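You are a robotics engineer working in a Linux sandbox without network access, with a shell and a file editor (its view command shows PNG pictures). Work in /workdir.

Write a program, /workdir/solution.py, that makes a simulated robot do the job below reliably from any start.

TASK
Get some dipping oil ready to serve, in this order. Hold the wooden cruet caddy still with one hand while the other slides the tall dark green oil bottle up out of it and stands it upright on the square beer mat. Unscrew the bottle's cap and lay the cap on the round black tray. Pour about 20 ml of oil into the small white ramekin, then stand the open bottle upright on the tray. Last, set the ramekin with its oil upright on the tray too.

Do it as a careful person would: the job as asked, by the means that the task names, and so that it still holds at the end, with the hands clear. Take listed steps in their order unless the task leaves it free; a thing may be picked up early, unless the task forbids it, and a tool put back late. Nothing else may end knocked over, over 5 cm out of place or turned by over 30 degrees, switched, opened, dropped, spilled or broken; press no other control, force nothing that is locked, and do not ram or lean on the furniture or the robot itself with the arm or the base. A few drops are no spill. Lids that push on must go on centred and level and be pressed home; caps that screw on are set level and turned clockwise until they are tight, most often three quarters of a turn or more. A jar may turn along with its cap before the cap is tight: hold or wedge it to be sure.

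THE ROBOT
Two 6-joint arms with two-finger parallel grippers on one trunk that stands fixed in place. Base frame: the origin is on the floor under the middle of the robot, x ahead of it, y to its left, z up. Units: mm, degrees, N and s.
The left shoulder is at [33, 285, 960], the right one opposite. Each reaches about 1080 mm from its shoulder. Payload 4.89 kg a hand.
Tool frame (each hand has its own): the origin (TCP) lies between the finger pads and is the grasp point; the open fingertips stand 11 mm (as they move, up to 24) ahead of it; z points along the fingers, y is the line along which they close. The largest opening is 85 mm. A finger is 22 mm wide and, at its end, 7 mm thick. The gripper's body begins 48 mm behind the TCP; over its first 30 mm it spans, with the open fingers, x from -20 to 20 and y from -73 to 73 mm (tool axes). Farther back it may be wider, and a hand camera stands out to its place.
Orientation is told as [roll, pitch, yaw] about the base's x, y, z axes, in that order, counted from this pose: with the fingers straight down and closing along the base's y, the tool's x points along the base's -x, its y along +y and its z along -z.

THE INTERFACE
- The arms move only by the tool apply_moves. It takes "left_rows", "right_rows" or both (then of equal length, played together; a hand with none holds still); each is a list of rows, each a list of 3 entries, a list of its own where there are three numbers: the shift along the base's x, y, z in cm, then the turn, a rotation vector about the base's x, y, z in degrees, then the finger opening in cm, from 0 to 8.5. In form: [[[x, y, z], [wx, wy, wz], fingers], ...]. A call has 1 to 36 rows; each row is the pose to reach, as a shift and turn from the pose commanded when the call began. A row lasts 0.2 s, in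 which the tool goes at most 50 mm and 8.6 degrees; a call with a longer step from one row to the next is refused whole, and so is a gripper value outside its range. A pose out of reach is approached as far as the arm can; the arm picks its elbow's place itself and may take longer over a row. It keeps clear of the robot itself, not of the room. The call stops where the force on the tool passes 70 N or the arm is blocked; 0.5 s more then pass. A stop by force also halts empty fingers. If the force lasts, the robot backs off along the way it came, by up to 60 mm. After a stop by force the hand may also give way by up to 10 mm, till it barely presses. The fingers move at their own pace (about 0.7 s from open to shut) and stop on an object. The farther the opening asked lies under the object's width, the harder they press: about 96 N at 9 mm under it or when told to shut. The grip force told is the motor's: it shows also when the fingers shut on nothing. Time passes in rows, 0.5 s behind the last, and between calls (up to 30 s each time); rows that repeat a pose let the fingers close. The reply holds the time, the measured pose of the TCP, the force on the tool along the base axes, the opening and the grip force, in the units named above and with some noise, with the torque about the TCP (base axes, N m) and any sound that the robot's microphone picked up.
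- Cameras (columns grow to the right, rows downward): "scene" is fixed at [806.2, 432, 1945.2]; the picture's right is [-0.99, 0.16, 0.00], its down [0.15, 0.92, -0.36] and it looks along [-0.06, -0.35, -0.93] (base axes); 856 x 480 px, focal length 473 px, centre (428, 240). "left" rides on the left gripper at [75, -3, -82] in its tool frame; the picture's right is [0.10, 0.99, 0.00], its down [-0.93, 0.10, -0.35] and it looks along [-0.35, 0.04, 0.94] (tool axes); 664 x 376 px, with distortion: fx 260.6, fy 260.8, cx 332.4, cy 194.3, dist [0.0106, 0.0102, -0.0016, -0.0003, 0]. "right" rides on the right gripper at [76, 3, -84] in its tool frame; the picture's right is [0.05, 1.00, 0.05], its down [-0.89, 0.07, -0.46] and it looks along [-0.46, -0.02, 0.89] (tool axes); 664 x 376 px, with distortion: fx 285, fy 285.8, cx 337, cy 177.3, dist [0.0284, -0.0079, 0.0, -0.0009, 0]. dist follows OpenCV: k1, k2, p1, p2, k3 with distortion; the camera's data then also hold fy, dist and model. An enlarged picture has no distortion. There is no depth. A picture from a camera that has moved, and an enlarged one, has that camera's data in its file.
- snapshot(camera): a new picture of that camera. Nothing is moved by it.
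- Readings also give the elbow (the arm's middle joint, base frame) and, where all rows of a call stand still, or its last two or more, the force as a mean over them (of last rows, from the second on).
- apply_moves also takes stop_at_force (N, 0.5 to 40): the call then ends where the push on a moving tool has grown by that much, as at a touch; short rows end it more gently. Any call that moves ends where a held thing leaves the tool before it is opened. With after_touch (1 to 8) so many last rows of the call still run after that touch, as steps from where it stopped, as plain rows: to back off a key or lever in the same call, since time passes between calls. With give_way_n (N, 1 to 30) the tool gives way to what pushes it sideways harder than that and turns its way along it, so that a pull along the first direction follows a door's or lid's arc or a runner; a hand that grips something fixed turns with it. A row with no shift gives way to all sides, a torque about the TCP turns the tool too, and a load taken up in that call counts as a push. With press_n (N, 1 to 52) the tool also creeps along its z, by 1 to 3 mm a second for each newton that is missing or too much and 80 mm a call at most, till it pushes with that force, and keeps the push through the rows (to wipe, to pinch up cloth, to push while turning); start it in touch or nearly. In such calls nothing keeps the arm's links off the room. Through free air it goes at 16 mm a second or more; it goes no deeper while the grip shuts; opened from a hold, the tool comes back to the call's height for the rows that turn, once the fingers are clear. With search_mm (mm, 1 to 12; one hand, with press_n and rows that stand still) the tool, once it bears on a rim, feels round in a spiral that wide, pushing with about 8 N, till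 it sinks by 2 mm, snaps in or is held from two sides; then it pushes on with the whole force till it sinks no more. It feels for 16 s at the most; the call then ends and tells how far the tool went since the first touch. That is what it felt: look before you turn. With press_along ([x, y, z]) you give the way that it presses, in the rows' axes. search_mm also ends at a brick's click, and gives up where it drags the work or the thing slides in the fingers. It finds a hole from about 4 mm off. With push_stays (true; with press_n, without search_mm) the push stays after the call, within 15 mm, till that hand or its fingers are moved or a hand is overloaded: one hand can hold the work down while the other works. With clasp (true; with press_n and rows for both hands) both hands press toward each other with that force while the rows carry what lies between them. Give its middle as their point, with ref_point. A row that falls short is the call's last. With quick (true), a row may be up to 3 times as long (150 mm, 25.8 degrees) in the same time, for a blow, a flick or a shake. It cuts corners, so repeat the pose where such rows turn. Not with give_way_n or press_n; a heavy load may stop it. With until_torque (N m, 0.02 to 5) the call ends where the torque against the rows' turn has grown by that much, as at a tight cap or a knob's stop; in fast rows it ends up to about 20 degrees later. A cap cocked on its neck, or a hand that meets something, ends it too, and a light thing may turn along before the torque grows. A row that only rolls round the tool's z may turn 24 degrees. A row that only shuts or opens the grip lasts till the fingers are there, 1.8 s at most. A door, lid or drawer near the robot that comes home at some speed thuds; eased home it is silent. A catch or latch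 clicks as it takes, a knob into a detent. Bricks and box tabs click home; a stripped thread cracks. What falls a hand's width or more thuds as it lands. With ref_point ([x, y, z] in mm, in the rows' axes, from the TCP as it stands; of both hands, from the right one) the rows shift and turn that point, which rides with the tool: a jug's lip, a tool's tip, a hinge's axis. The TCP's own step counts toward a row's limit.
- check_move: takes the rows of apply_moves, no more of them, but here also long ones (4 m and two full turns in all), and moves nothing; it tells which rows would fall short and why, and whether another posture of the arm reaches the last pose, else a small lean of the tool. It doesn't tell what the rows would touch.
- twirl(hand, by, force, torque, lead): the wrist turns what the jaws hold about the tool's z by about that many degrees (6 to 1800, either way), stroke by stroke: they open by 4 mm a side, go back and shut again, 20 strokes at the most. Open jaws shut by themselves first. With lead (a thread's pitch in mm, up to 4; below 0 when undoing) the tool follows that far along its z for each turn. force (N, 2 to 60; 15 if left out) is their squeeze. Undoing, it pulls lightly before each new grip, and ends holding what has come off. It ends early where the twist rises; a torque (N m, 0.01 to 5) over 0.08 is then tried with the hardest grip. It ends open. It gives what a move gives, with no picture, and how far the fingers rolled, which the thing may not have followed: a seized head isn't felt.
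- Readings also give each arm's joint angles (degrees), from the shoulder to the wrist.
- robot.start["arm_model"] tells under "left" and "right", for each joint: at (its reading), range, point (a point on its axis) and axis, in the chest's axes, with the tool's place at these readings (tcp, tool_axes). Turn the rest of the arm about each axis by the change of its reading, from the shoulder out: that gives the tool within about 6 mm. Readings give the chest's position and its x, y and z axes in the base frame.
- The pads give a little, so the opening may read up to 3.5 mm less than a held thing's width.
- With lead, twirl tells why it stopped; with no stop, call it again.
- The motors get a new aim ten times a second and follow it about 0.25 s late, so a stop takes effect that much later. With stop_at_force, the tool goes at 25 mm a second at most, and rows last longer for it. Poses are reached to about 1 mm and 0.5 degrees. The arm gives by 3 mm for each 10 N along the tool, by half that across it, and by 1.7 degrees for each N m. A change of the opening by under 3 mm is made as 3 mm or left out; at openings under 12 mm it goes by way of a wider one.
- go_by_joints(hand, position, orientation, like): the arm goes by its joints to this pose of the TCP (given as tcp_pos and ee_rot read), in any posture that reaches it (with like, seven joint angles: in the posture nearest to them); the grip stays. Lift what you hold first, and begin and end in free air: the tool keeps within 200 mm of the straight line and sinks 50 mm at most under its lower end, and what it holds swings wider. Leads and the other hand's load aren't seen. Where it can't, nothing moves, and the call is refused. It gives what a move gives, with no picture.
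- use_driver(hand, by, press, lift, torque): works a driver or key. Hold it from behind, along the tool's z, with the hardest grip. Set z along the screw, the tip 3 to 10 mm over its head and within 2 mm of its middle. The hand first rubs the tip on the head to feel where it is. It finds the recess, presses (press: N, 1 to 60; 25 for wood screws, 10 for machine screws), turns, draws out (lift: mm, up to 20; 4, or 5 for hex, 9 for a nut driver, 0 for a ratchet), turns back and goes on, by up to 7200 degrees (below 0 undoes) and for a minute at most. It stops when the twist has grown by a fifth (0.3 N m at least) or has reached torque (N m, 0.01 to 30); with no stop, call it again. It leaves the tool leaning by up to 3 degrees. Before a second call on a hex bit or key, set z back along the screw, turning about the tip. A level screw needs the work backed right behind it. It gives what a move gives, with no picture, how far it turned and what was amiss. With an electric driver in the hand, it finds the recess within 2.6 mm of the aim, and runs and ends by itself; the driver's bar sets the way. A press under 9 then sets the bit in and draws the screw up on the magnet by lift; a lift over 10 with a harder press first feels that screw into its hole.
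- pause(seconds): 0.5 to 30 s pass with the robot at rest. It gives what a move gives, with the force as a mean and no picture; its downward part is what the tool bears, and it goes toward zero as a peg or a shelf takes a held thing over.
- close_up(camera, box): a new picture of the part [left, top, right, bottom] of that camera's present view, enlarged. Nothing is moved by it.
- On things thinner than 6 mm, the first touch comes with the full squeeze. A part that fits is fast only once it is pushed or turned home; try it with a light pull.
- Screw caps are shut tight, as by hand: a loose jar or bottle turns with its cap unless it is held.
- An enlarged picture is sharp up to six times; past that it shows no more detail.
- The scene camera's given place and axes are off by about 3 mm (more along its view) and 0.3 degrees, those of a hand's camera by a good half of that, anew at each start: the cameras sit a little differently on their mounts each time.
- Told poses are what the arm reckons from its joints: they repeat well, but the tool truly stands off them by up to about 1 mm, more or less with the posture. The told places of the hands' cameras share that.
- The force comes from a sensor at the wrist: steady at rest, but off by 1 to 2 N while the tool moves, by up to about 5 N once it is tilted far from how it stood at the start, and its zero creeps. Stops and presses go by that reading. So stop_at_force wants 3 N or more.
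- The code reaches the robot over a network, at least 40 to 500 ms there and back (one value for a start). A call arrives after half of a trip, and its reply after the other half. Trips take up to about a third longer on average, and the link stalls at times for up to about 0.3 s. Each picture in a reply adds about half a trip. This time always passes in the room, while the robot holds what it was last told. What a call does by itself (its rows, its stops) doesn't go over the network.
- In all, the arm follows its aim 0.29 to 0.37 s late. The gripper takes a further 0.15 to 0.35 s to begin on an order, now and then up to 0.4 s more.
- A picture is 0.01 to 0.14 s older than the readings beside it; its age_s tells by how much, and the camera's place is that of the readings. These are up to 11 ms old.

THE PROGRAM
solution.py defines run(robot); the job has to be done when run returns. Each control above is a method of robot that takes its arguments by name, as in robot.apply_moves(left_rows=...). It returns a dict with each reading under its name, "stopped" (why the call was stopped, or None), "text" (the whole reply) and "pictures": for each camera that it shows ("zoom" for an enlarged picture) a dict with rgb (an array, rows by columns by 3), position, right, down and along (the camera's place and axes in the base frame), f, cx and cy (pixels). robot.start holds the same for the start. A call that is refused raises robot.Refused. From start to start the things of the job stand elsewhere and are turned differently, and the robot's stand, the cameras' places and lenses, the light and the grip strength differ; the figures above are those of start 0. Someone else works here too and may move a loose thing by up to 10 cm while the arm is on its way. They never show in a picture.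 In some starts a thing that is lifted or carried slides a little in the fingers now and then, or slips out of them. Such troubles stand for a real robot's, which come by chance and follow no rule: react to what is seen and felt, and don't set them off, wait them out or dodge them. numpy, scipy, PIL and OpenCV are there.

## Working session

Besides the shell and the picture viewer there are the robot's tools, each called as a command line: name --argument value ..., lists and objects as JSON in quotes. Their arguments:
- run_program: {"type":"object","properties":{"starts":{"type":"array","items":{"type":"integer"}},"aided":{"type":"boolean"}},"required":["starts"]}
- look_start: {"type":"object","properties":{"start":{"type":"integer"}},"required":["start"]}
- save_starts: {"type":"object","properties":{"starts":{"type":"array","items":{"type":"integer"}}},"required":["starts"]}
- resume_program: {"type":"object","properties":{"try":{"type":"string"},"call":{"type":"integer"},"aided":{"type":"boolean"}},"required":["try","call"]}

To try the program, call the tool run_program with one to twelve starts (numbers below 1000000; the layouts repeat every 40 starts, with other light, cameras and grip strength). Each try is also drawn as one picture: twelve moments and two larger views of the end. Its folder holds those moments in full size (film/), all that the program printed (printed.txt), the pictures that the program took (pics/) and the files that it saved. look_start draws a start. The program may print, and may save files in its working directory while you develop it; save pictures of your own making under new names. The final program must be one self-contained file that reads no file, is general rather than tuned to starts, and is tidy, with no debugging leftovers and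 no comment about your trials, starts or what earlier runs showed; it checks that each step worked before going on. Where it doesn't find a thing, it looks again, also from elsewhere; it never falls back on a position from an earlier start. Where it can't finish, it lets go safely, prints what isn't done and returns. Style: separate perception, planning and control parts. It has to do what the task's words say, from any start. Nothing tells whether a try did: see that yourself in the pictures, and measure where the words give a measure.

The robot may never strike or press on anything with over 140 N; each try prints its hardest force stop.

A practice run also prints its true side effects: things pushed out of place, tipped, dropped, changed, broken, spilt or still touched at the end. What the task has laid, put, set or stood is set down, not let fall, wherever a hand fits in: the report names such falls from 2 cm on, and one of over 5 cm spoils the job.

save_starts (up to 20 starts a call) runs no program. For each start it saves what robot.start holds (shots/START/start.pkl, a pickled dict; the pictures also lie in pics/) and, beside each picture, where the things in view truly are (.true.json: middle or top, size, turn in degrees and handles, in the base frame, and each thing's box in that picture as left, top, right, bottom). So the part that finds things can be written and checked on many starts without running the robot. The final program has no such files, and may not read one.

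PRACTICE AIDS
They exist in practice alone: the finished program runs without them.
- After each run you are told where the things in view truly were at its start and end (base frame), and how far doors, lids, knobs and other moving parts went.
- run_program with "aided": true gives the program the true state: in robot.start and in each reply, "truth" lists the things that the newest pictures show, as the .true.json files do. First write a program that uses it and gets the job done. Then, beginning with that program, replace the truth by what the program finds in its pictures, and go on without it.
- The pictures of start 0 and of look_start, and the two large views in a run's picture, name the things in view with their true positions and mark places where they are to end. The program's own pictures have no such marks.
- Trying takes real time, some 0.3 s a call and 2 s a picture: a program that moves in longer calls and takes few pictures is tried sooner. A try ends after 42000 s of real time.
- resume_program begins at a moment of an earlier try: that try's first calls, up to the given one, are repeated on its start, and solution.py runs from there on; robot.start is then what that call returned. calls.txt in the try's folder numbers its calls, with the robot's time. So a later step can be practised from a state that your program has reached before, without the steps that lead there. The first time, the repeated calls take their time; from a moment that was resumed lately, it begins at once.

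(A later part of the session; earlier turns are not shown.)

View /tmp/a.png

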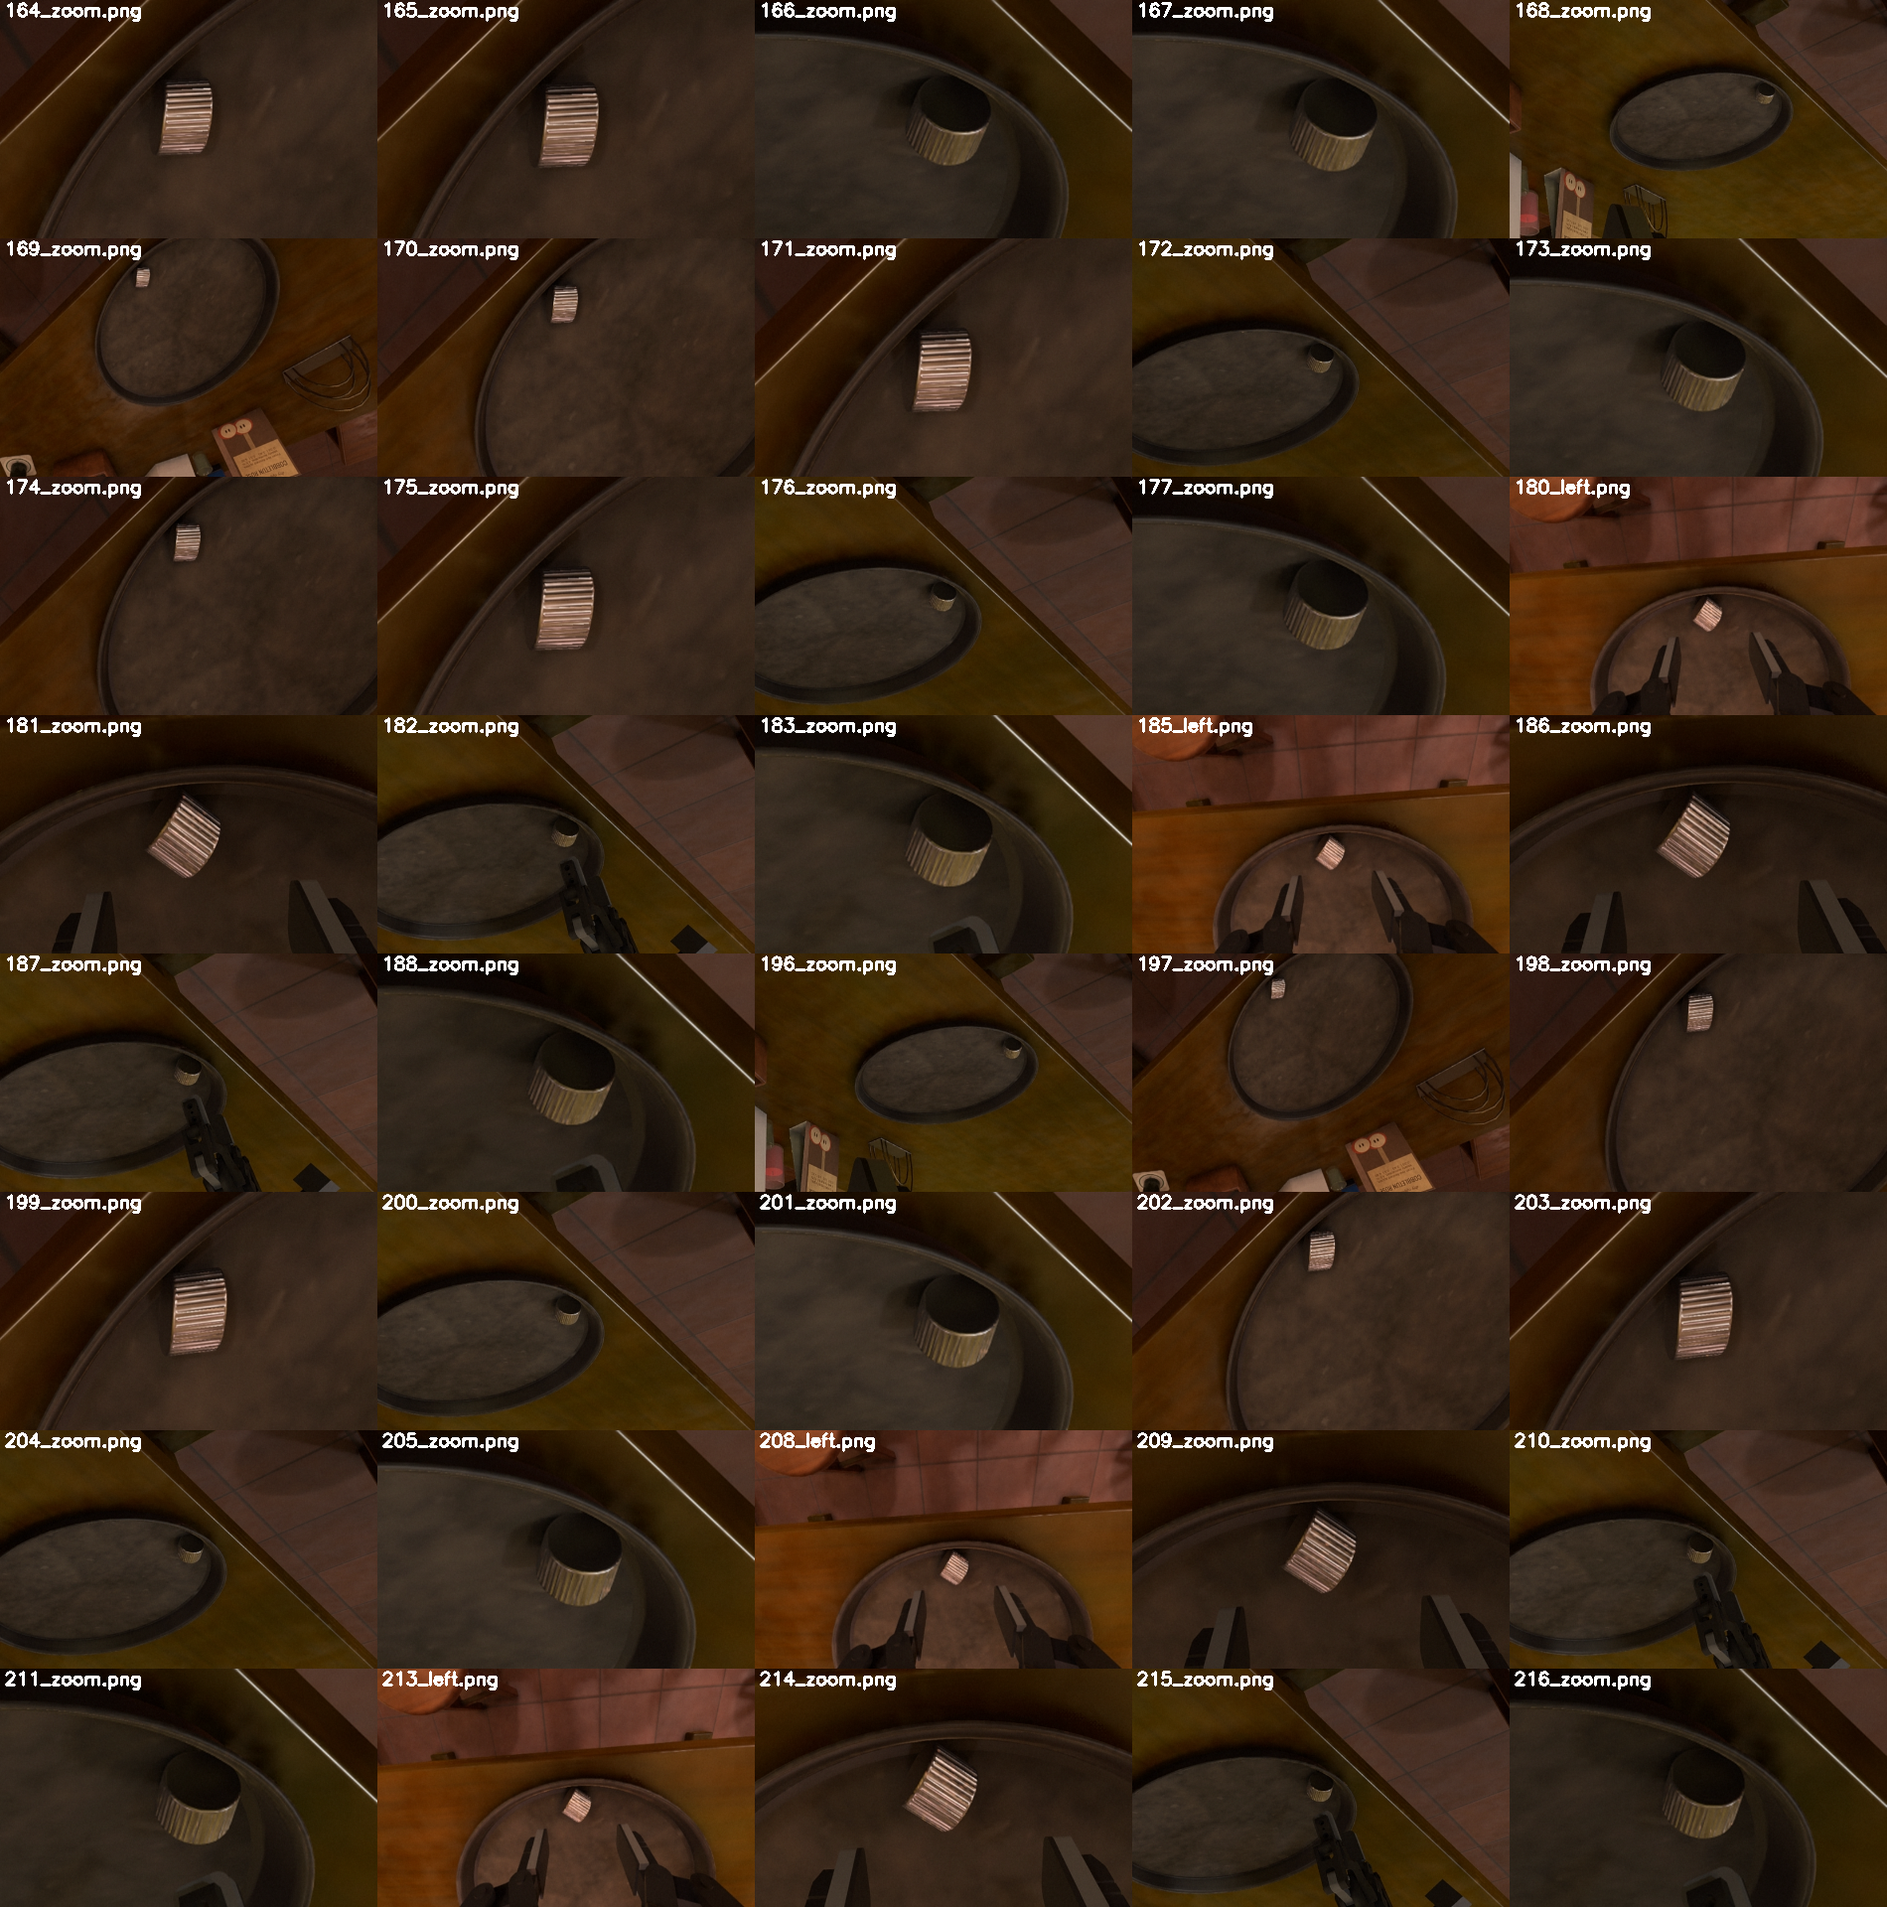

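```bash
cd /workdir; cat dev/build.sh; ls dev; cat dev/hook.py 2>/dev/null; cat dev/dropcap.py; grep -n "CAP_\|cap_tumbled\|\"cap\"" parts/00_base.py parts/05_model.py parts/10_see.py parts/12_clutter.py parts/20_plan.py
```

```text
cd /workdir; cat parts/*.py > dev/sol.py
if [ "$1" = final ]; then cp dev/sol.py solution.py; else cat dev/sol.py dev/hook.py $@ > solution.py; fi
allclutter.py
build.sh
cache
common.py
dropcap.py
dump.py
ed.py
ends.py
explib.py
hook.py
menus.py
mock.py
mockall.sh
mont.py
moved.py
oil.py
oilmont.py
oilmont2.py
oilmont3.py
picof.py
replay.py
seg.sh
settle.py
sketch.py
slides.py
slipbottle.py
sol.py
t1.py
t10.py
t11.py
t12.py
t13.py
t14.py
t15.py
t16.py
t17.py
t18.py
t19.py
t2.py
t20.py
t21.py
t22.py
t23.py
t24.py
t25.py
t26.py
t27.py
t3.py
t30.py
t31.py
t32.py
t4.py
t5.py
t6.py
t7.py
t8.py
t9.py
truemenu.py


# ---------------- DEV HOOK (not part of the final program)
import pickle, traceback
np.set_printoptions(linewidth=250, precision=1, suppress=True)
_N = {'caddy': 'cruet caddy', 'mat': 'beer mat', 'tray': 'round tray', 'ramekin': 'ramekin', 'bottle': 'tall oil bottle', 'cap': 'lid'}
_T, _S = {}, {'n': 0}
_print = print
def _log(*a):
    with open('log.txt', 'a') as f: _print(*a, file=f)
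def print(*a): _log('!!', *a); _print(f'#{_S["n"]}', *a)
def _mid(W, n): return transform(W.poses[n], np.array([[0, 0, {'bottle': 156.5, 'cap': 11, 'ramekin': 23, 'caddy': 192, 'tray': 11.5, 'mat': .8}[n]]]))[0]
def _err(W, n): return (_mid(W, n) - _T[_N[n]]['centre']) if _N[n] in _T and n in W.poses else ''
class _Spy:
    def __init__(s, r): s.r, s.start, s.Refused = r, r.start, r.Refused
    def __getattr__(s, k):
        def f(**a):
            r = getattr(s.r, k)(**a); _S['n'] += 1; W = _S['job'].world
            for o in r.get('truth') or []:
                p = _T.get(o['name']); _T[o['name']] = o
                n = next((n for n in _N if _N[n] == o['name']), None)
                if p and 'centre' in p and not any(W.holder(q) for q in W.parts(n)) and (norm(np.subtract(p['centre'], o['centre'])) > 9 or abs(p.get('tilt', 0) - o.get('tilt', 0)) > 4):
                    print('MOVED', o['name'], np.array(p['centre']), 'by', np.subtract(o['centre'], p['centre']), 'tilt', o.get('tilt'))
            return r
        return f
def _wrap(cls, name):
    def deco(g):
        f = getattr(cls, name); setattr(cls, name, lambda *a, **k: g(f, *a, **k))
    return deco
@_wrap(Job, '__init__')
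def _(f, self, robot): _S['job'] = self; f(self, robot)
@_wrap(Hands, 'call')
def _(f, self, control, **a):
    h = a.get('hand') or ('left' if 'left_rows' in a else 'right'); n = self.world.held.get(h, [None])[0]
    try: return f(self, control, **a)
    finally:
        r = self.reply; W = self.world
        extra = {k: v for k, v in r.items() if not k.startswith(('left_', 'right_', 'chest', 'time', 'text', 'truth', 'pict', 'stopped', 'left joints', 'right joints'))}
        e = _err(W, n) if n else ''
        _log(_S['n'], r['time_s'], h[0], [q.name for q in traceback.extract_stack() if q.name not in ('_', '<lambda>', 'play', 'follow', 'trace')][-1], len(a.get(h + '_rows', [])), np.array(r[h + '_tcp_pos']), 'F', np.array(r[h + '_force']), 'M', r[h + '_moment'], 'w', r[h + '_grip_width'], (r['stopped'] or '')[:110], extra or '',
              f'{n} off {e @ W.poses[n][:3, :3]} tilt {angle_between(W.poses[n][:3, 2], EZ):.1f}/{_T.get(_N[n], {}).get("tilt")}' if len(e) else '')
@_wrap(Eyes, 'sighting')
def _(f, self, name, camera, *a, **k):
    r = f(self, name, camera, *a, **k); _S.setdefault('s', []).append(f'{camera[0]}#{_S["n"]}:' + (f'{r.match:.2f}/{r.in_sight:.2f}' if r else 'NONE')); return r
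@_wrap(Eyes, 'locate')
def _(f, self, name, *a, **k):
    r = f(self, name, *a, **k); _log('  see', name, *_S.pop('s', []), len(r), self.world.position(name), 'err', _err(self.world, name), 'sd', np.sqrt(np.diag(self.doubts.get(name, ANYWHERE)))); return r
@_wrap(Eyes, 'look')
def _(f, self, camera, name, *a):
    r = f(self, camera, name, *a)
    if 'b' in _S: _S['b'].append((_S['n'], vars(r.view), self.screens(*self.world.parts(name))))
    return r
_fit_slide = fit_slide
def fit_slide(*a):
    r = _S['fit'] = _fit_slide(*a); return r
@_wrap(Eyes, 'bottle_slide')
def _(f, self, hand, *a):
    W = self.world; _S['b'] = []; r = f(self, hand, *a); b = _S.pop('b'); T = _T.get(_N['bottle']); Lid = _T.get('lid'); a, m = _S.pop('fit', (None, 0))
    _log('  slide', hand[0], *[f'{w["camera"][0]}#{n}' for n, w, _ in b], a, f'{m:.2f}', 'SLID' if r is not None else '')
    if r is not None: print('slid', a, round(m))
    if _KEEP and m > 11: pickle.dump(dict(hand=hand, views=b, pose=W.poses['bottle'], grip=W.held[hand][1], capped=W.capped, lowest=110.0 * W.bottle_in_caddy(), truth=T, lid=Lid), open(f'slide{_S["n"]:03d}.pkl', 'wb'))
    return r
_KEEP = True
@_wrap(Dosing, 'note')
def _(f, self, oil):
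    _log(f'  dash {self.tilt:.2f} x1 -> {oil:.1f}'); f(self, oil)
@_wrap(OilGauge, 'read')
def _(f, self):
    r = f(self); _log(f'  oil #{_S["n"]} {r:.1f}'); return r
@_wrap(Job, 'dose')
def _(f, self, p): _log('  pouring', p); f(self, p)
@_wrap(Job, 'survey')
def _(f, self):
    f(self); W = self.world; _log('table', W.table_z, 'scene err', self.eyes.scene_error, 'clutter', len(W.clutter), 'tray', 350 * norm(W.poses['tray'][:3, 0]), _T.get('round tray', {}).get('size'), *[f'{n} {_err(W, n)}' for n in W.poses]); np.save('clutter.npy', W.clutter)
    if _SURVEY_ONLY: raise StopIteration
@_wrap(Job, 'attempt')
def _(f, self, what, *a, **k):
    _log('==', what); return f(self, what, *a, **k)
_run = run
_SURVEY_ONLY = False
def run(robot):
    try: _run(_Spy(robot))
    except StopIteration: pass

_D = {'n': 0, 'rng': None}
@_wrap(Job, 'put')
def _(f, self, hand, plan, support=None):
    H, W = self.hands, self.world
    if H.grips[hand].thing == 'cap' and support == 'tray' and _D['n'] < 3:
        rng = _D['rng'] = _D['rng'] or np.random.default_rng(int(abs(W.position('mat')[1])))
        _D['n'] += 1
        st = plan(); goal = st.path[-1].copy()
        if _D['n'] == 1: goal[:3, 3] = table_spots(W, 'ramekin')[-1] + (0, 0, 50)
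        else: goal[:3, 3] = (goal[:3, 3] + W.position('tray')) / 2 + (0, 0, rng.uniform(0, 30))
        for k in range(200):
            g = frame(origin(goal)) @ tool_axes(rng.uniform(-90, 40), rng.uniform(25, 45 + k / 8))
            if np.isfinite(Space(W, hand).rate(g[None, None], W.gear(hand))[0]): break
            goal[2, 3] += 0.5
        self.go_to(st, g); w = H.fingers[hand]; H.set_fingers(hand, 50.0); print('DROPPED at', origin(g)); H.set_fingers(hand, 15.0)
    return f(self, hand, plan, support)
@_wrap(Job, 'pour_oil')
def _(f, self): raise StopIteration
parts/00_base.py:27:CAP_RADIUS, CAP_HEIGHT, CAP_TOP = 14.0, 22.0, 316.0
parts/05_model.py:35:          "cap": balls_at([CAP_HEIGHT / 2 * EZ], 16.0),
parts/05_model.py:38:FOOTPRINTS = {"bottle": ring(27.0, 0, 12)[0], "cap": ring(CAP_RADIUS, 0, 8)[0],
parts/05_model.py:123:        self.cap_tumbled = False    # it may then lie on its side, along its x
parts/05_model.py:165:        return ("bottle", "cap") if self.capped and name in ("bottle", "cap") else (name,)
parts/05_model.py:169:        return [other for other in ("bottle", "cap", "ramekin")
parts/10_see.py:158:        top = ring(CAP_RADIUS - 0.3, CAP_TOP, 16)
parts/10_see.py:159:        pieces += Outline.rod(resample([297.0 * EZ, 314.0 * EZ], 5.0), UNLIKE, CAP_RADIUS)
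parts/10_see.py:174:    return Outline(Outline.piece(ring(CAP_RADIUS - 0.2, CAP_HEIGHT, 28), UNLIKE),
parts/10_see.py:175:                   *Outline.rod(resample([3.0 * EZ, 20.0 * EZ], 4.0), UNLIKE, CAP_RADIUS), chance=0.52)
parts/10_see.py:189:            "caddy": caddy_outline(), "cap": cap_outline(), "menu": menu_outline()}
parts/20_plan.py:187:CAP_GRIP = Grip("cap", pinch(CAP_HEIGHT * EZ, 0, 90, 4), 54.0, 28.0, 50.0)
parts/20_plan.py:188:CAP_GRIPS = [Grip("cap", pinch(16 * EZ, 0, pitch, depth), 54.0, 28.0, 50.0) for pitch, depth in ((90, 16), (55, 19))]
parts/20_plan.py:189:LEANING_CAP_GRIP = replace(CAP_GRIP, pose=pinch(16 * EZ, 0, 62, 15))      # the cap then rights itself when let go
parts/20_plan.py:191:GRIPS = {"bottle": BODY_GRIPS + NECK_GRIPS[2:4] + [STEEP_NECK_GRIP], "ramekin": RIM_GRIPS, "cap": CAP_GRIPS}
parts/20_plan.py:267:        if name == "cap" and world.cap_tumbled:
parts/20_plan.py:268:            askew = [abs(take.path[0][:3, 1] @ world.poses["cap"][:3, 0]) for take in takes]
parts/20_plan.py:408:    return stances(space, grip, spots) or (stances(space, LEANING_CAP_GRIP, spots) if grip.thing == "cap" else [])
parts/20_plan.py:525:    return bottle @ upright((CAP_TOP - CAP_HEIGHT) * EZ, yaw - yaw_of(bottle)) @ CAP_GRIP.pose
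parts/20_plan.py:532:    gear = np.vstack(placed(turn(EZ, np.arange(0.0, 360.0, 45.0)), gripper_balls(CAP_GRIP.opening)))
parts/20_plan.py:533:    merit = space.rate(way_in(pose, CAP_GRIP.reach)[None, ::6], gear)[0]
parts/20_plan.py:534:    return [Stance(merit, space.hand, CAP_GRIP, way_in(pose, LIFT)[::-6])] if np.isfinite(merit) else []
```

```bash
cd /workdir && sed -n 1,440p parts/20_plan.py
```

```text
# =============================================================================
# Planning
# =============================================================================

FAR = 45.0                  # clearances are not told apart beyond this
LEAST_CLEARANCE, ROUTE_CLEARANCE, ARM_GAP, LINK_PADDING = 2.0, 22.0, 16.0, 6.0
ROOM_START = 350.0          # from here on ahead, the arms keep between the sides of the work
MAX_OVERREACH = 90.0        # or, where they have to, go this far past them
MAX_JOINT_STEP = 30.0
MAX_STRETCH = 1060.0        # from the foot of an arm to a thing on the table
MAX_STRAY = 105.0           # how far someone may move a thing while an arm is on its way to it
LIFT = 36.0


def joint_steps(angles):
    return np.abs(np.diff(angles, axis=-2, prepend=angles[..., :1, :])).max(-1)


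class Space:
    """The room as one arm has to move in it; others are the balls of the other arm."""

    def __init__(self, world, hand, without=(), others=None):
        if others is None:
            others = world.arm_balls(OTHER[hand]) if OTHER[hand] in world.held else NO_BALLS
        load = world.held.get(hand, ())[:1]
        balls = np.vstack([world.thing_balls((*without, *load)), world.clutter, others + (0, 0, 0, ARM_GAP)])
        fine = balls[:, 3] <= GRAIN
        self.fine, self.coarse = cKDTree(balls[fine, :3]), balls[~fine]
        self.world, self.hand, self.arm = world, hand, world.arms[hand]

    def distance(self, balls):
        """The gap between each of the balls and the nearest obstacle on the table."""
        points, radii = balls[..., :3].reshape(-1, 3), balls[..., 3].ravel()
        gaps = self.fine.query(points, distance_upper_bound=FAR + 55.0)[0] - GRAIN
        for first in range(0, len(points) if len(self.coarse) else 0, 4000):
            part = slice(first, first + 4000)
            gaps[part] = np.minimum(gaps[part], (cdist(points[part], self.coarse[:, :3]) - self.coarse[:, 3]).min(1))
        return np.minimum(gaps - radii, FAR).reshape(balls.shape[:-1])

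    def sweep(self, poses, gear):
        """The balls of the arm and its gear at tool poses."""
        return np.concatenate([self.arm.posture(poses)[1] + (0, 0, 0, LINK_PADDING), placed(poses, gear)], -2)

    def clearance(self, poses, gear):
        """The least gap to the table and the things at tool poses, and how far the arm is past the work's sides."""
        balls, (low, high) = self.sweep(poses, gear), self.world.sides
        x, y, z, radius = np.moveaxis(balls, -1, 0)
        gaps = np.minimum(self.distance(balls), np.maximum(z - self.world.table_z - 3.0, ROOM_START - x) - radius)
        return gaps.min(-1), (np.minimum(np.maximum(low - y, y - high), x - ROOM_START) + radius).max(-1, initial=0.0)

    def leeway(self, paths):
        """The least leeway of the joints along paths (..., N, 4, 4); below zero where they jump."""
        angles = self.arm.posture(paths)[0]
        return np.where(joint_steps(angles) < MAX_JOINT_STEP, self.arm.leeway(angles), -1.0).min(-1)

    def rate(self, paths, gear, merits=0.0):
        """Adds to the merits of paths (K, N, 4, 4) for room and ease; -inf if they cannot be followed."""
        leeway = self.leeway(paths)
        merits = np.where(leeway > 0, merits + np.interp(leeway, (0, 12, 45), (0, 9, 15)), -np.inf)
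        alive = np.isfinite(merits)
        if alive.any():
            room, overreach = self.clearance(paths[alive], gear)
            merits[alive] += np.interp(room.min(-1), (LEAST_CLEARANCE, 12, FAR), (4, 24, 36), left=-np.inf)
            merits[alive] -= np.interp(overreach.max(-1), (0, MAX_OVERREACH), (0, 30), right=np.inf)
        for hand, position in self.world.dead_ends:
            merits -= (hand == self.hand) * np.interp(norm(origin(paths) - position).min(-1), (0, 250), (50, 0))
        return merits


class Router:
    """Finds a clear way between two tool poses; a load never leans more than it does at the ends."""

    def __init__(self, space, start, goal, gear):
        self.space, self.ends, self.gear = space, np.array([start, goal]), gear
        room, overreach = space.clearance(self.ends, gear)
        if room[1] < -ARM_GAP / 2 or space.leeway(goal[None]) < 0:
            raise Failure(f"the {space.hand} hand has no room at its goal")
        self.end_room, self.overreach = room - 2.5, overreach.max() + 1.0
        self.end_leeway = min(space.leeway(self.ends[:, None]).min() - 1.0, 0.0)
        self.chance = np.random.default_rng(len(space.world.dead_ends))

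    def advance(self, a, b):
        """The poses of the straight way from a to b as far as it is clear, and whether all of it is."""
        path = line([a, b], 12.0, 3.5)
        angles = self.space.arm.posture(path)[0]
        good = (self.space.arm.leeway(angles) > self.end_leeway) & (joint_steps(angles) < MAX_JOINT_STEP)
        apart = norm(origin(path)[:, None] - origin(self.ends))
        needed = np.minimum((self.end_room + 0.12 * apart).min(-1), ROUTE_CLEARANCE)
        for first in range(0, len(path), 12):
            part = slice(first, first + 12)
            room, overreach = self.space.clearance(path[part], self.gear)
            good[part] &= (room >= needed[part]) & (overreach < self.overreach)
            if not good[part].all():
                return path[:max(good.argmin() - 1, 1)], False
        return path, True

    def grow(self, tree, target):
        """Extends a tree, a list of (pose, parent), toward a pose; returns the new branch and whether it got there."""
        marks = np.array([0 * EZ, -200.0 * EZ, 100.0 * EX])
        gaps = norm(transform(np.array([pose for pose, _ in tree]), marks) - transform(target, marks)).sum(-1)
        node = tree[gaps.argmin()]
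        path, arrived = self.advance(node[0], target)
        if len(path) > 1:
            node = (path[-1], node)
            tree.append(node)
        branch = []
        while node:
            branch.append(node[0])
            node = node[1]
        return branch, arrived

    def straighten(self, way):
        for _ in range(3):
            fine, way = line(way[::-1], 50.0, 15.0), [way[-1]]
            while len(fine) > 1:
                reached = next((i for i in range(len(fine) - 1, 1, -1) if self.advance(fine[0], fine[i])[1]), 1)
                way, fine = way + [fine[reached]], fine[reached:]
        return np.array(way[::-1])

    def find(self):
        """Waypoints: straight, in a low hop, or from random trees that grow from both ends, ever wider and higher."""
        start, goal = self.ends
        for way in [self.ends] + [[start, *slide(EZ, hop) @ self.ends, goal] for hop in (14.0, 38.0)]:
            if all(self.advance(*leg)[1] for leg in zip(way[:-1], way[1:])):
                return way
        climb = 0.5 if self.space.hand in self.space.world.held else 2.0
        trees = [[(end, None)] for end in self.ends]
        for count in range(1500):
            self.overreach = max(self.overreach, np.interp(count, (100, 700), (0, MAX_OVERREACH)))
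            scatter, height = min(70.0 + 0.5 * count, 200.0), min(40.0 + climb * count, 480.0)
            via = blend(*self.ends, self.chance.uniform(-0.25, 1.25, 1).clip(0, 1))[0]
            shift = (*self.chance.normal(0, scatter, 2) * self.chance.uniform(0.1, 1.2), self.chance.uniform(0, height))
            spin = self.chance.normal(0, scatter / 7 if count % 5 else scatter / 2)
            via = frame(origin(via) + shift, (turn(EZ, spin) @ via)[:3, :3])
            first, _ = self.grow(trees[count % 2], via)
            second, joined = self.grow(trees[1 - count % 2], first[0])
            if joined:
                way = first[::-1] + second[1:]
                return self.straighten(way[::-1] if count % 2 else way)
        self.space.world.dead_ends.append((self.space.hand, origin(goal)))
        raise Failure(f"the {self.space.hand} hand finds no clear way")


def cut_short(space, way, gear, name):
    """The first part of a way, which is clear wherever a thing may have been moved with what stands on it."""
    world = space.world
    tops = {part: world.table_z + SOLIDS[part][:, 2].max(initial=0.0) for part in (name, *world.riders(name))}
    for leg in range(1, len(way)):
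        path = line(way[leg - 1:leg + 1], 12.0, 3.5)
        balls = space.sweep(path, gear)
        near = np.any([(outside_hull(world.footprint(part), balls) - balls[..., 3] < MAX_STRAY)
                       & (balls[..., 2] - balls[..., 3] < top + FAR) for part, top in tops.items()], (0, 2))
        if near.any():
            return [*way[:leg], path[max(near.argmax() - 1, 0)]]
    return way


@dataclass
class Grip:
    """A way to hold a thing: the tool's pose in the thing's frame, and the fingers open and shut."""
    thing: str
    pose: np.ndarray
    opening: float
    width: float
    reach: float = 65.0     # length of the straight way in

    @property
    def firm(self):
        """False for a grip on the bottle's body that has slid up toward its shoulder."""
        return self.width < 50.0 or origin(self.pose)[2] < 136.0

    @property
    def gear(self):
        return np.vstack([gripper_balls(self.width), placed(inverse(self.pose), SOLIDS[self.thing])])


def pinch(point, yaw, pitch, depth):
    """The tool pose that has a point between its pads, depth ahead of the TCP."""
    return frame(point) @ tool_axes(yaw, pitch) @ slide(EZ, -depth)


NECK_GRIPS = [Grip("bottle", pinch(height * EZ, 0, pitch, 8), 46.0, 22.0)
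              for height, pitch in product((238, 255, 270), (20, 30))]
BODY_GRIPS = [Grip("bottle", pinch(120 * EZ, 0, 25, 3), 85.0, 54.0, 75.0)]
RIM_GRIPS = [Grip("ramekin", pinch((0, 42.0 * side, RAMEKIN_HEIGHT - 10), 0, pitch, 14), 32.0, 8.0, 50.0)
             for side, pitch in product((1, -1), (44, 55, 72))]
CAP_GRIP = Grip("cap", pinch(CAP_HEIGHT * EZ, 0, 90, 4), 54.0, 28.0, 50.0)
CAP_GRIPS = [Grip("cap", pinch(16 * EZ, 0, pitch, depth), 54.0, 28.0, 50.0) for pitch, depth in ((90, 16), (55, 19))]
LEANING_CAP_GRIP = replace(CAP_GRIP, pose=pinch(16 * EZ, 0, 62, 15))      # the cap then rights itself when let go
STEEP_NECK_GRIP = replace(NECK_GRIPS[2], pose=pinch(252 * EZ, 0, 50, 8))
GRIPS = {"bottle": BODY_GRIPS + NECK_GRIPS[2:4] + [STEEP_NECK_GRIP], "ramekin": RIM_GRIPS, "cap": CAP_GRIPS}
POST_GRIPS = [Grip("caddy", pinch((0, 80.0 * side, height), yaw, pitch, 13), 34.0, 2 * ROD_RADIUS, 55.0)
              for side, height, pitch, yaw in product((1, -1), (125, 170, 220), (20, 38), range(0, 360, 10))]
WALL_GRIPS = [Grip("caddy", pinch(point, azimuth(way * along), pitch, 15), 27.0, CADDY_BOARD, 45.0)
              for point, along in zip(*resample(rectangle(*(CADDY_HALF - CADDY_BOARD / 2), CADDY_WALL - 7), 22.0))
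              for way, pitch in product((1, -1), (36, 48, 65))]


@dataclass
class Stance:
    """How a hand takes a thing or sets it down: the path begins at the grip and lifts the thing clear."""
    merit: float
    hand: str
    grip: Grip
    path: np.ndarray

    @property
    def way_in(self):
        return way_in(self.path[0], self.grip.reach)

    @property
    def place(self):
        return self.path[0] @ inverse(self.grip.pose)

    @property
    def destination(self):
        return self.path[-1] @ inverse(self.grip.pose)

    def moved(self, change):
        return replace(self, path=change @ self.path)

    def sweep(self, space):
        return np.vstack([*space.sweep(self.way_in[::2], gripper_balls(self.grip.opening)),
                          *space.sweep(line(self.path, 30.0, 8.0), self.grip.gear)])


def way_in(poses, reach):
    return poses[..., None, :, :] @ slide(EZ, np.linspace(-reach, 0.0, 7))


def best(options, wanted):
    """The option with the highest merit."""
    choice = max(options, key=lambda option: option.merit, default=None)
    if choice is None:
        raise Failure("no way was found to " + wanted)
    return choice


def ranked(options):
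    return sorted(options, key=lambda option: -option.merit)


def stances(space, grip, positions, step=10.0):
    """All ways to hold a round thing that stands upright at one of the positions."""
    poses = (frame(np.reshape(positions, (-1, 1, 3))) @ turn(EZ, np.arange(-150.0, 150.1, step)) @ grip.pose)
    poses = poses.reshape(-1, 4, 4)
    poses = poses[space.leeway(poses[:, None]) > 0]
    lifts = slide(EZ, (0.0, LIFT)) @ poses[:, None]
    merits = space.rate(way_in(poses, grip.reach)[:, ::2], gripper_balls(grip.opening))
    merits = space.rate(lifts[:, 1:], grip.gear, merits)
    return [Stance(merit / 2, space.hand, grip, lift) for merit, lift in zip(merits, lifts) if np.isfinite(merit)]


def favour_direct(space, start, ends):
    """The stances, with less merit for those that the load cannot be carried straight to."""
    paths = np.array([blend(start, end.path[-1], np.linspace(0.1, 0.9, 9)) for end in ends])
    blocked = np.isinf(space.rate(paths, ends[0].grip.gear + (0, 0, 0, 16.0))) if ends else []
    return [replace(end, merit=end.merit - 10.0 * detour) for end, detour in zip(ends, blocked)]


def carrying(world, hand, grips, positions):
    """Ways to take a thing from where it is with a grip that can also set it down at one of the positions."""
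    name = grips[0].thing
    space, options = Space(world, hand, [name]), []
    for grip in grips:
        takes = ranked(stances(space, grip, world.position(name), 5.0))
        if name == "cap" and world.cap_tumbled:
            askew = [abs(take.path[0][:3, 1] @ world.poses["cap"][:3, 0]) for take in takes]
            takes = [replace(take, merit=take.merit - 100.0 * sine) for take, sine in zip(takes, askew)]
        ends = favour_direct(space, takes[0].path[-1], stances(space, grip, positions, 20.0)) if takes else []
        if ends:
            end = max(stance.merit for stance in ends)
            options += [replace(take, merit=min(take.merit, end) + 0.2 * take.merit) for take in takes]
    return options


def extractions(world, hand):
    """Ways to draw the bottle out of the caddy: straight up, or leaning to pass under the handle."""
    space, foot = Space(world, hand, ["bottle"]), world.position("bottle")
    through = world.poses["caddy"][:3, 0]
    yaws, options = np.arange(-120.0, 120.1, 5.0), []
    for grip in NECK_GRIPS:
        ends = mat_stances(space, grip)
        safety = 0.1 * (origin(grip.pose)[2] - 255.0)      # the collar ends a slide
        poses = upright(foot, yaws) @ grip.pose
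        merits = space.rate(way_in(poses, grip.reach), gripper_balls(grip.opening))
        alive = np.isfinite(merits) & bool(ends)
        free_part = SOLIDS["bottle"][SOLIDS["bottle"][:, 2] > 130.0]
        gear = np.vstack([gripper_balls(grip.width), placed(inverse(grip.pose), free_part)])
        for lean, away in ((0, -heading(yaws[alive])), (0, -through), (13, through), (18, through)):
            tip = frame(foot + 8.0 * EZ) @ turn(np.cross(EZ, through), lean) @ frame(-foot)
            rise = line([np.eye(4), tip, slide(EZ, 98.0) @ tip]) @ poses[alive, None]
            leave = frame(np.linspace(10.0, 90.0, 9)[:, None] * away[..., None, :]) @ rise[:, -1:]
            rated = space.rate(leave, grip.gear, space.rate(rise, gear, merits[alive]))
            options += [Stance((merit + max(end.merit for end in ends)) / 4 + safety - 0.3 * lean, hand, grip, path)
                        for merit, path in zip(rated, np.concatenate([rise, leave], 1)) if np.isfinite(merit)]
    return options


def hold_merits(world, hand, grips, others=NO_BALLS, merits=0.0):
    """Adds to the merits of grips of one kind on the caddy; others are the balls of the other arm."""
    poses, alone = world.poses["caddy"] @ np.array([grip.pose for grip in grips]), Space(world, hand, others=NO_BALLS)
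    merits = alone.rate(way_in(poses, grips[0].reach)[:, ::2], gripper_balls(grips[0].opening), 2 * merits)
    return Space(world, hand, ["caddy"], others).rate(poses[:, None], gripper_balls(grips[0].width), merits) / 2


def caddy_holds(world, hand, grips, others):
    return [Stance(merit, hand, grip, world.poses["caddy"] @ grip.pose[None])
            for merit, grip in zip(hold_merits(world, hand, grips, others), grips) if np.isfinite(merit)]


def steadying_holds(world):
    """The holds on the caddy that leave the other hand a way to bring the bottle to the mat."""
    options = []
    for hand in HANDS:
        space, tried = Space(world, hand, ["bottle"]), []
        for take in ranked(extractions(world, hand)):
            wrist = origin(take.path[0] @ slide(EZ, -200.0))
            if len(tried) < 4 and all(norm(wrist - other) > 45.0 for other in tried):
                tried.append(wrist)
                end = best(mat_stances(space, take.grip), "reach the mat")
                sweep = np.vstack([take.sweep(space), end.sweep(space)])
                options += [replace(hold, merit=(hold.merit + 3 * take.merit) / 4 - 4.0 * (hand == tray_hand(world)))
                            for hold in caddy_holds(world, OTHER[hand], POST_GRIPS, sweep)
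                            or caddy_holds(world, OTHER[hand], WALL_GRIPS, sweep)]
    return options


def caddy_slides(world, goal, gap=14.0):
    """Ways to slide the caddy to a pose, held by its wall, that keep a gap from the other things."""
    track = blend(world.poses["caddy"], goal, np.linspace(0.0, 1.0, 7))
    border = transform(track, resample(FOOTPRINTS["caddy"], 8.0)[0])
    gaps = np.min([outside_hull(world.footprint(name), border) for name in ("mat", "tray", "ramekin")]
                  + [cKDTree(world.clutter[:, :2]).query(border[..., :2])[0]], (0, 2))
    if gaps.min() < min(gaps[0] - 1.0, gap) or outside_hull(world.table, origin(goal)) > -45.0:
        return []
    options = []
    for hand in HANDS:
        paths = track @ np.array([grip.pose for grip in WALL_GRIPS])[:, None]
        merits = np.where(Space(world, hand).leeway(paths) > 0, 0.0, -np.inf)
        for pose in track:
            merits = hold_merits(world.imagine("caddy", pose), hand, WALL_GRIPS, merits=merits)
        options += [Stance(merit, hand, grip, path)
                    for merit, grip, path in zip(merits, WALL_GRIPS, paths) if np.isfinite(merit)]
    return options


def plan_caddy_place(world):
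    """The least turn and shift of the caddy that brings it and the bottle well within reach of both hands."""
    caddy, options = world.poses["caddy"], []
    nearer = azimuth(world.arms[OTHER[tray_hand(world)]].base - origin(caddy))
    shifts = [length * heading(nearer + aside) for length, aside in product((35, 70, 105, 140), (-70, -35, 0, 35))]
    moves = product([0 * EX] + shifts, spread(75.0, 15.0))
    for shift, angle in sorted(moves, key=lambda move: norm(move[0]) + 0.6 * abs(move[1])):
        slid = world.imagine("caddy", frame(shift) @ caddy @ turn(EZ, angle))
        ways = caddy_slides(world, slid.poses["caddy"])
        holds = ranked(steadying_holds(slid)) if ways else []
        if holds and caddy_returns(slid.imagine("bottle", frame(mat_spots(world)[0])), caddy):
            options.append(replace(ways[0], merit=holds[0].merit))
            if holds[0].merit > 36.0 or len(options) > 8:
                break
    return best(options, "hold the caddy and draw out the bottle").destination


def caddy_returns(world, home):
    """Ways to slide the caddy back, as near to its first pose as it will go."""
    goals = blend(home, world.poses["caddy"], np.linspace(0.0, 0.3, 7))
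    return next(filter(None, (caddy_slides(world, goal, 6.0) for goal in goals if in_place(goal, home))), [])


def in_place(pose, home, slack=1.0):
    change = inverse(home) @ pose
    return norm(origin(change)) < 25.0 * slack and abs(yaw_of(change)) < 15.0 * slack


def vacant(world, name, positions, gap, support=None):
    """The positions at which a thing would keep a gap from the other things."""
    radius, keep = norm(FOOTPRINTS[name]).max(), np.ones(len(positions), bool)
    for other in set(world.poses) - {name, support}:
        keep &= outside_hull(world.footprint(other), positions) > radius + gap
    return positions[keep & (cKDTree(world.clutter[:, :2]).query(positions[:, :2])[0] > radius + gap)]


def mat_spots(world):
    return world.position("mat") + np.vstack([MAT_THICKNESS * EZ, ring(13.0, MAT_THICKNESS, 7)[0]])


def mat_stances(space, grip):
    """Ways to stand the bottle on the mat, off its middle only for the sake of reach."""
    spots = mat_spots(space.world)
    return stances(space, grip, spots[:1], 5.0) or stances(space, grip, spots[1:], 5.0)


def tray_room(world, name):
    """How far from the tray's middle a thing may be, standing on its flat floor."""
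    return TRAY_RADIUS * norm(world.poses["tray"][:3, 0]) - norm(FOOTPRINTS[name]).max() - 16.0


def tray_spots(world, name):
    room = tray_room(world, name) - 22.0
    positions = np.vstack([ring(room, TRAY_FLOOR, 18)[0], ring(room / 2, TRAY_FLOOR, 7)[0]]) + world.position("tray")
    return vacant(world, name, positions, 22.0, "tray")


def tray_stances(space, grip):
    """Ways to set a held thing on the tray; the cap goes down aslant where the arm cannot reach otherwise."""
    spots = tray_spots(space.world, grip.thing)
    return stances(space, grip, spots) or (stances(space, LEANING_CAP_GRIP, spots) if grip.thing == "cap" else [])


def tray_grips(world, hand, name):
    """The grips with which a hand can set a thing on the tray; the bottle's body comes before its neck."""
    space, spots = Space(world, hand, [name], NO_BALLS), tray_spots(world, name)
    grips = [grip for grip in GRIPS[name] if stances(space, grip, spots)]
    if not grips:
        raise Failure(f"no way was found to set the {name} on the tray")
    return BODY_GRIPS if grips[0] is BODY_GRIPS[0] and len(spots_to_take_from(world, hand, BODY_GRIPS)[0]) else grips


def table_spots(world, name, hands, count):
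    """Up to so many free places on the table that these hands may reach, most of them near."""
    positions = grid(TABLE_X[::3], TABLE_Y[::3], [world.table_z])
    positions = positions[outside_hull(world.table, positions) < -norm(FOOTPRINTS[name]).max()]
    positions = vacant(world, name, positions, 14.0)
    stretch = np.max([norm((positions - world.arms[hand].base)[:, :2]) for hand in hands], 0)
    picked = np.int32(np.linspace(0.0, 1.0, count, endpoint=False) ** 1.25 * np.sum(stretch < MAX_STRETCH))
    return positions[np.isin(np.argsort(np.argsort(stretch)), picked)]


def tray_hand(world):
    return min(HANDS, key=lambda hand: norm(world.position("tray") - world.arms[hand].base))


def ramekin_access(world):
    """The merit of the best way to take up the ramekin."""
    return top_merit(take for hand, grip in product(HANDS, RIM_GRIPS)
                     for take in stances(Space(world, hand, ["ramekin"]), grip, world.position("ramekin")))


def ramekin_prospect(world):
```

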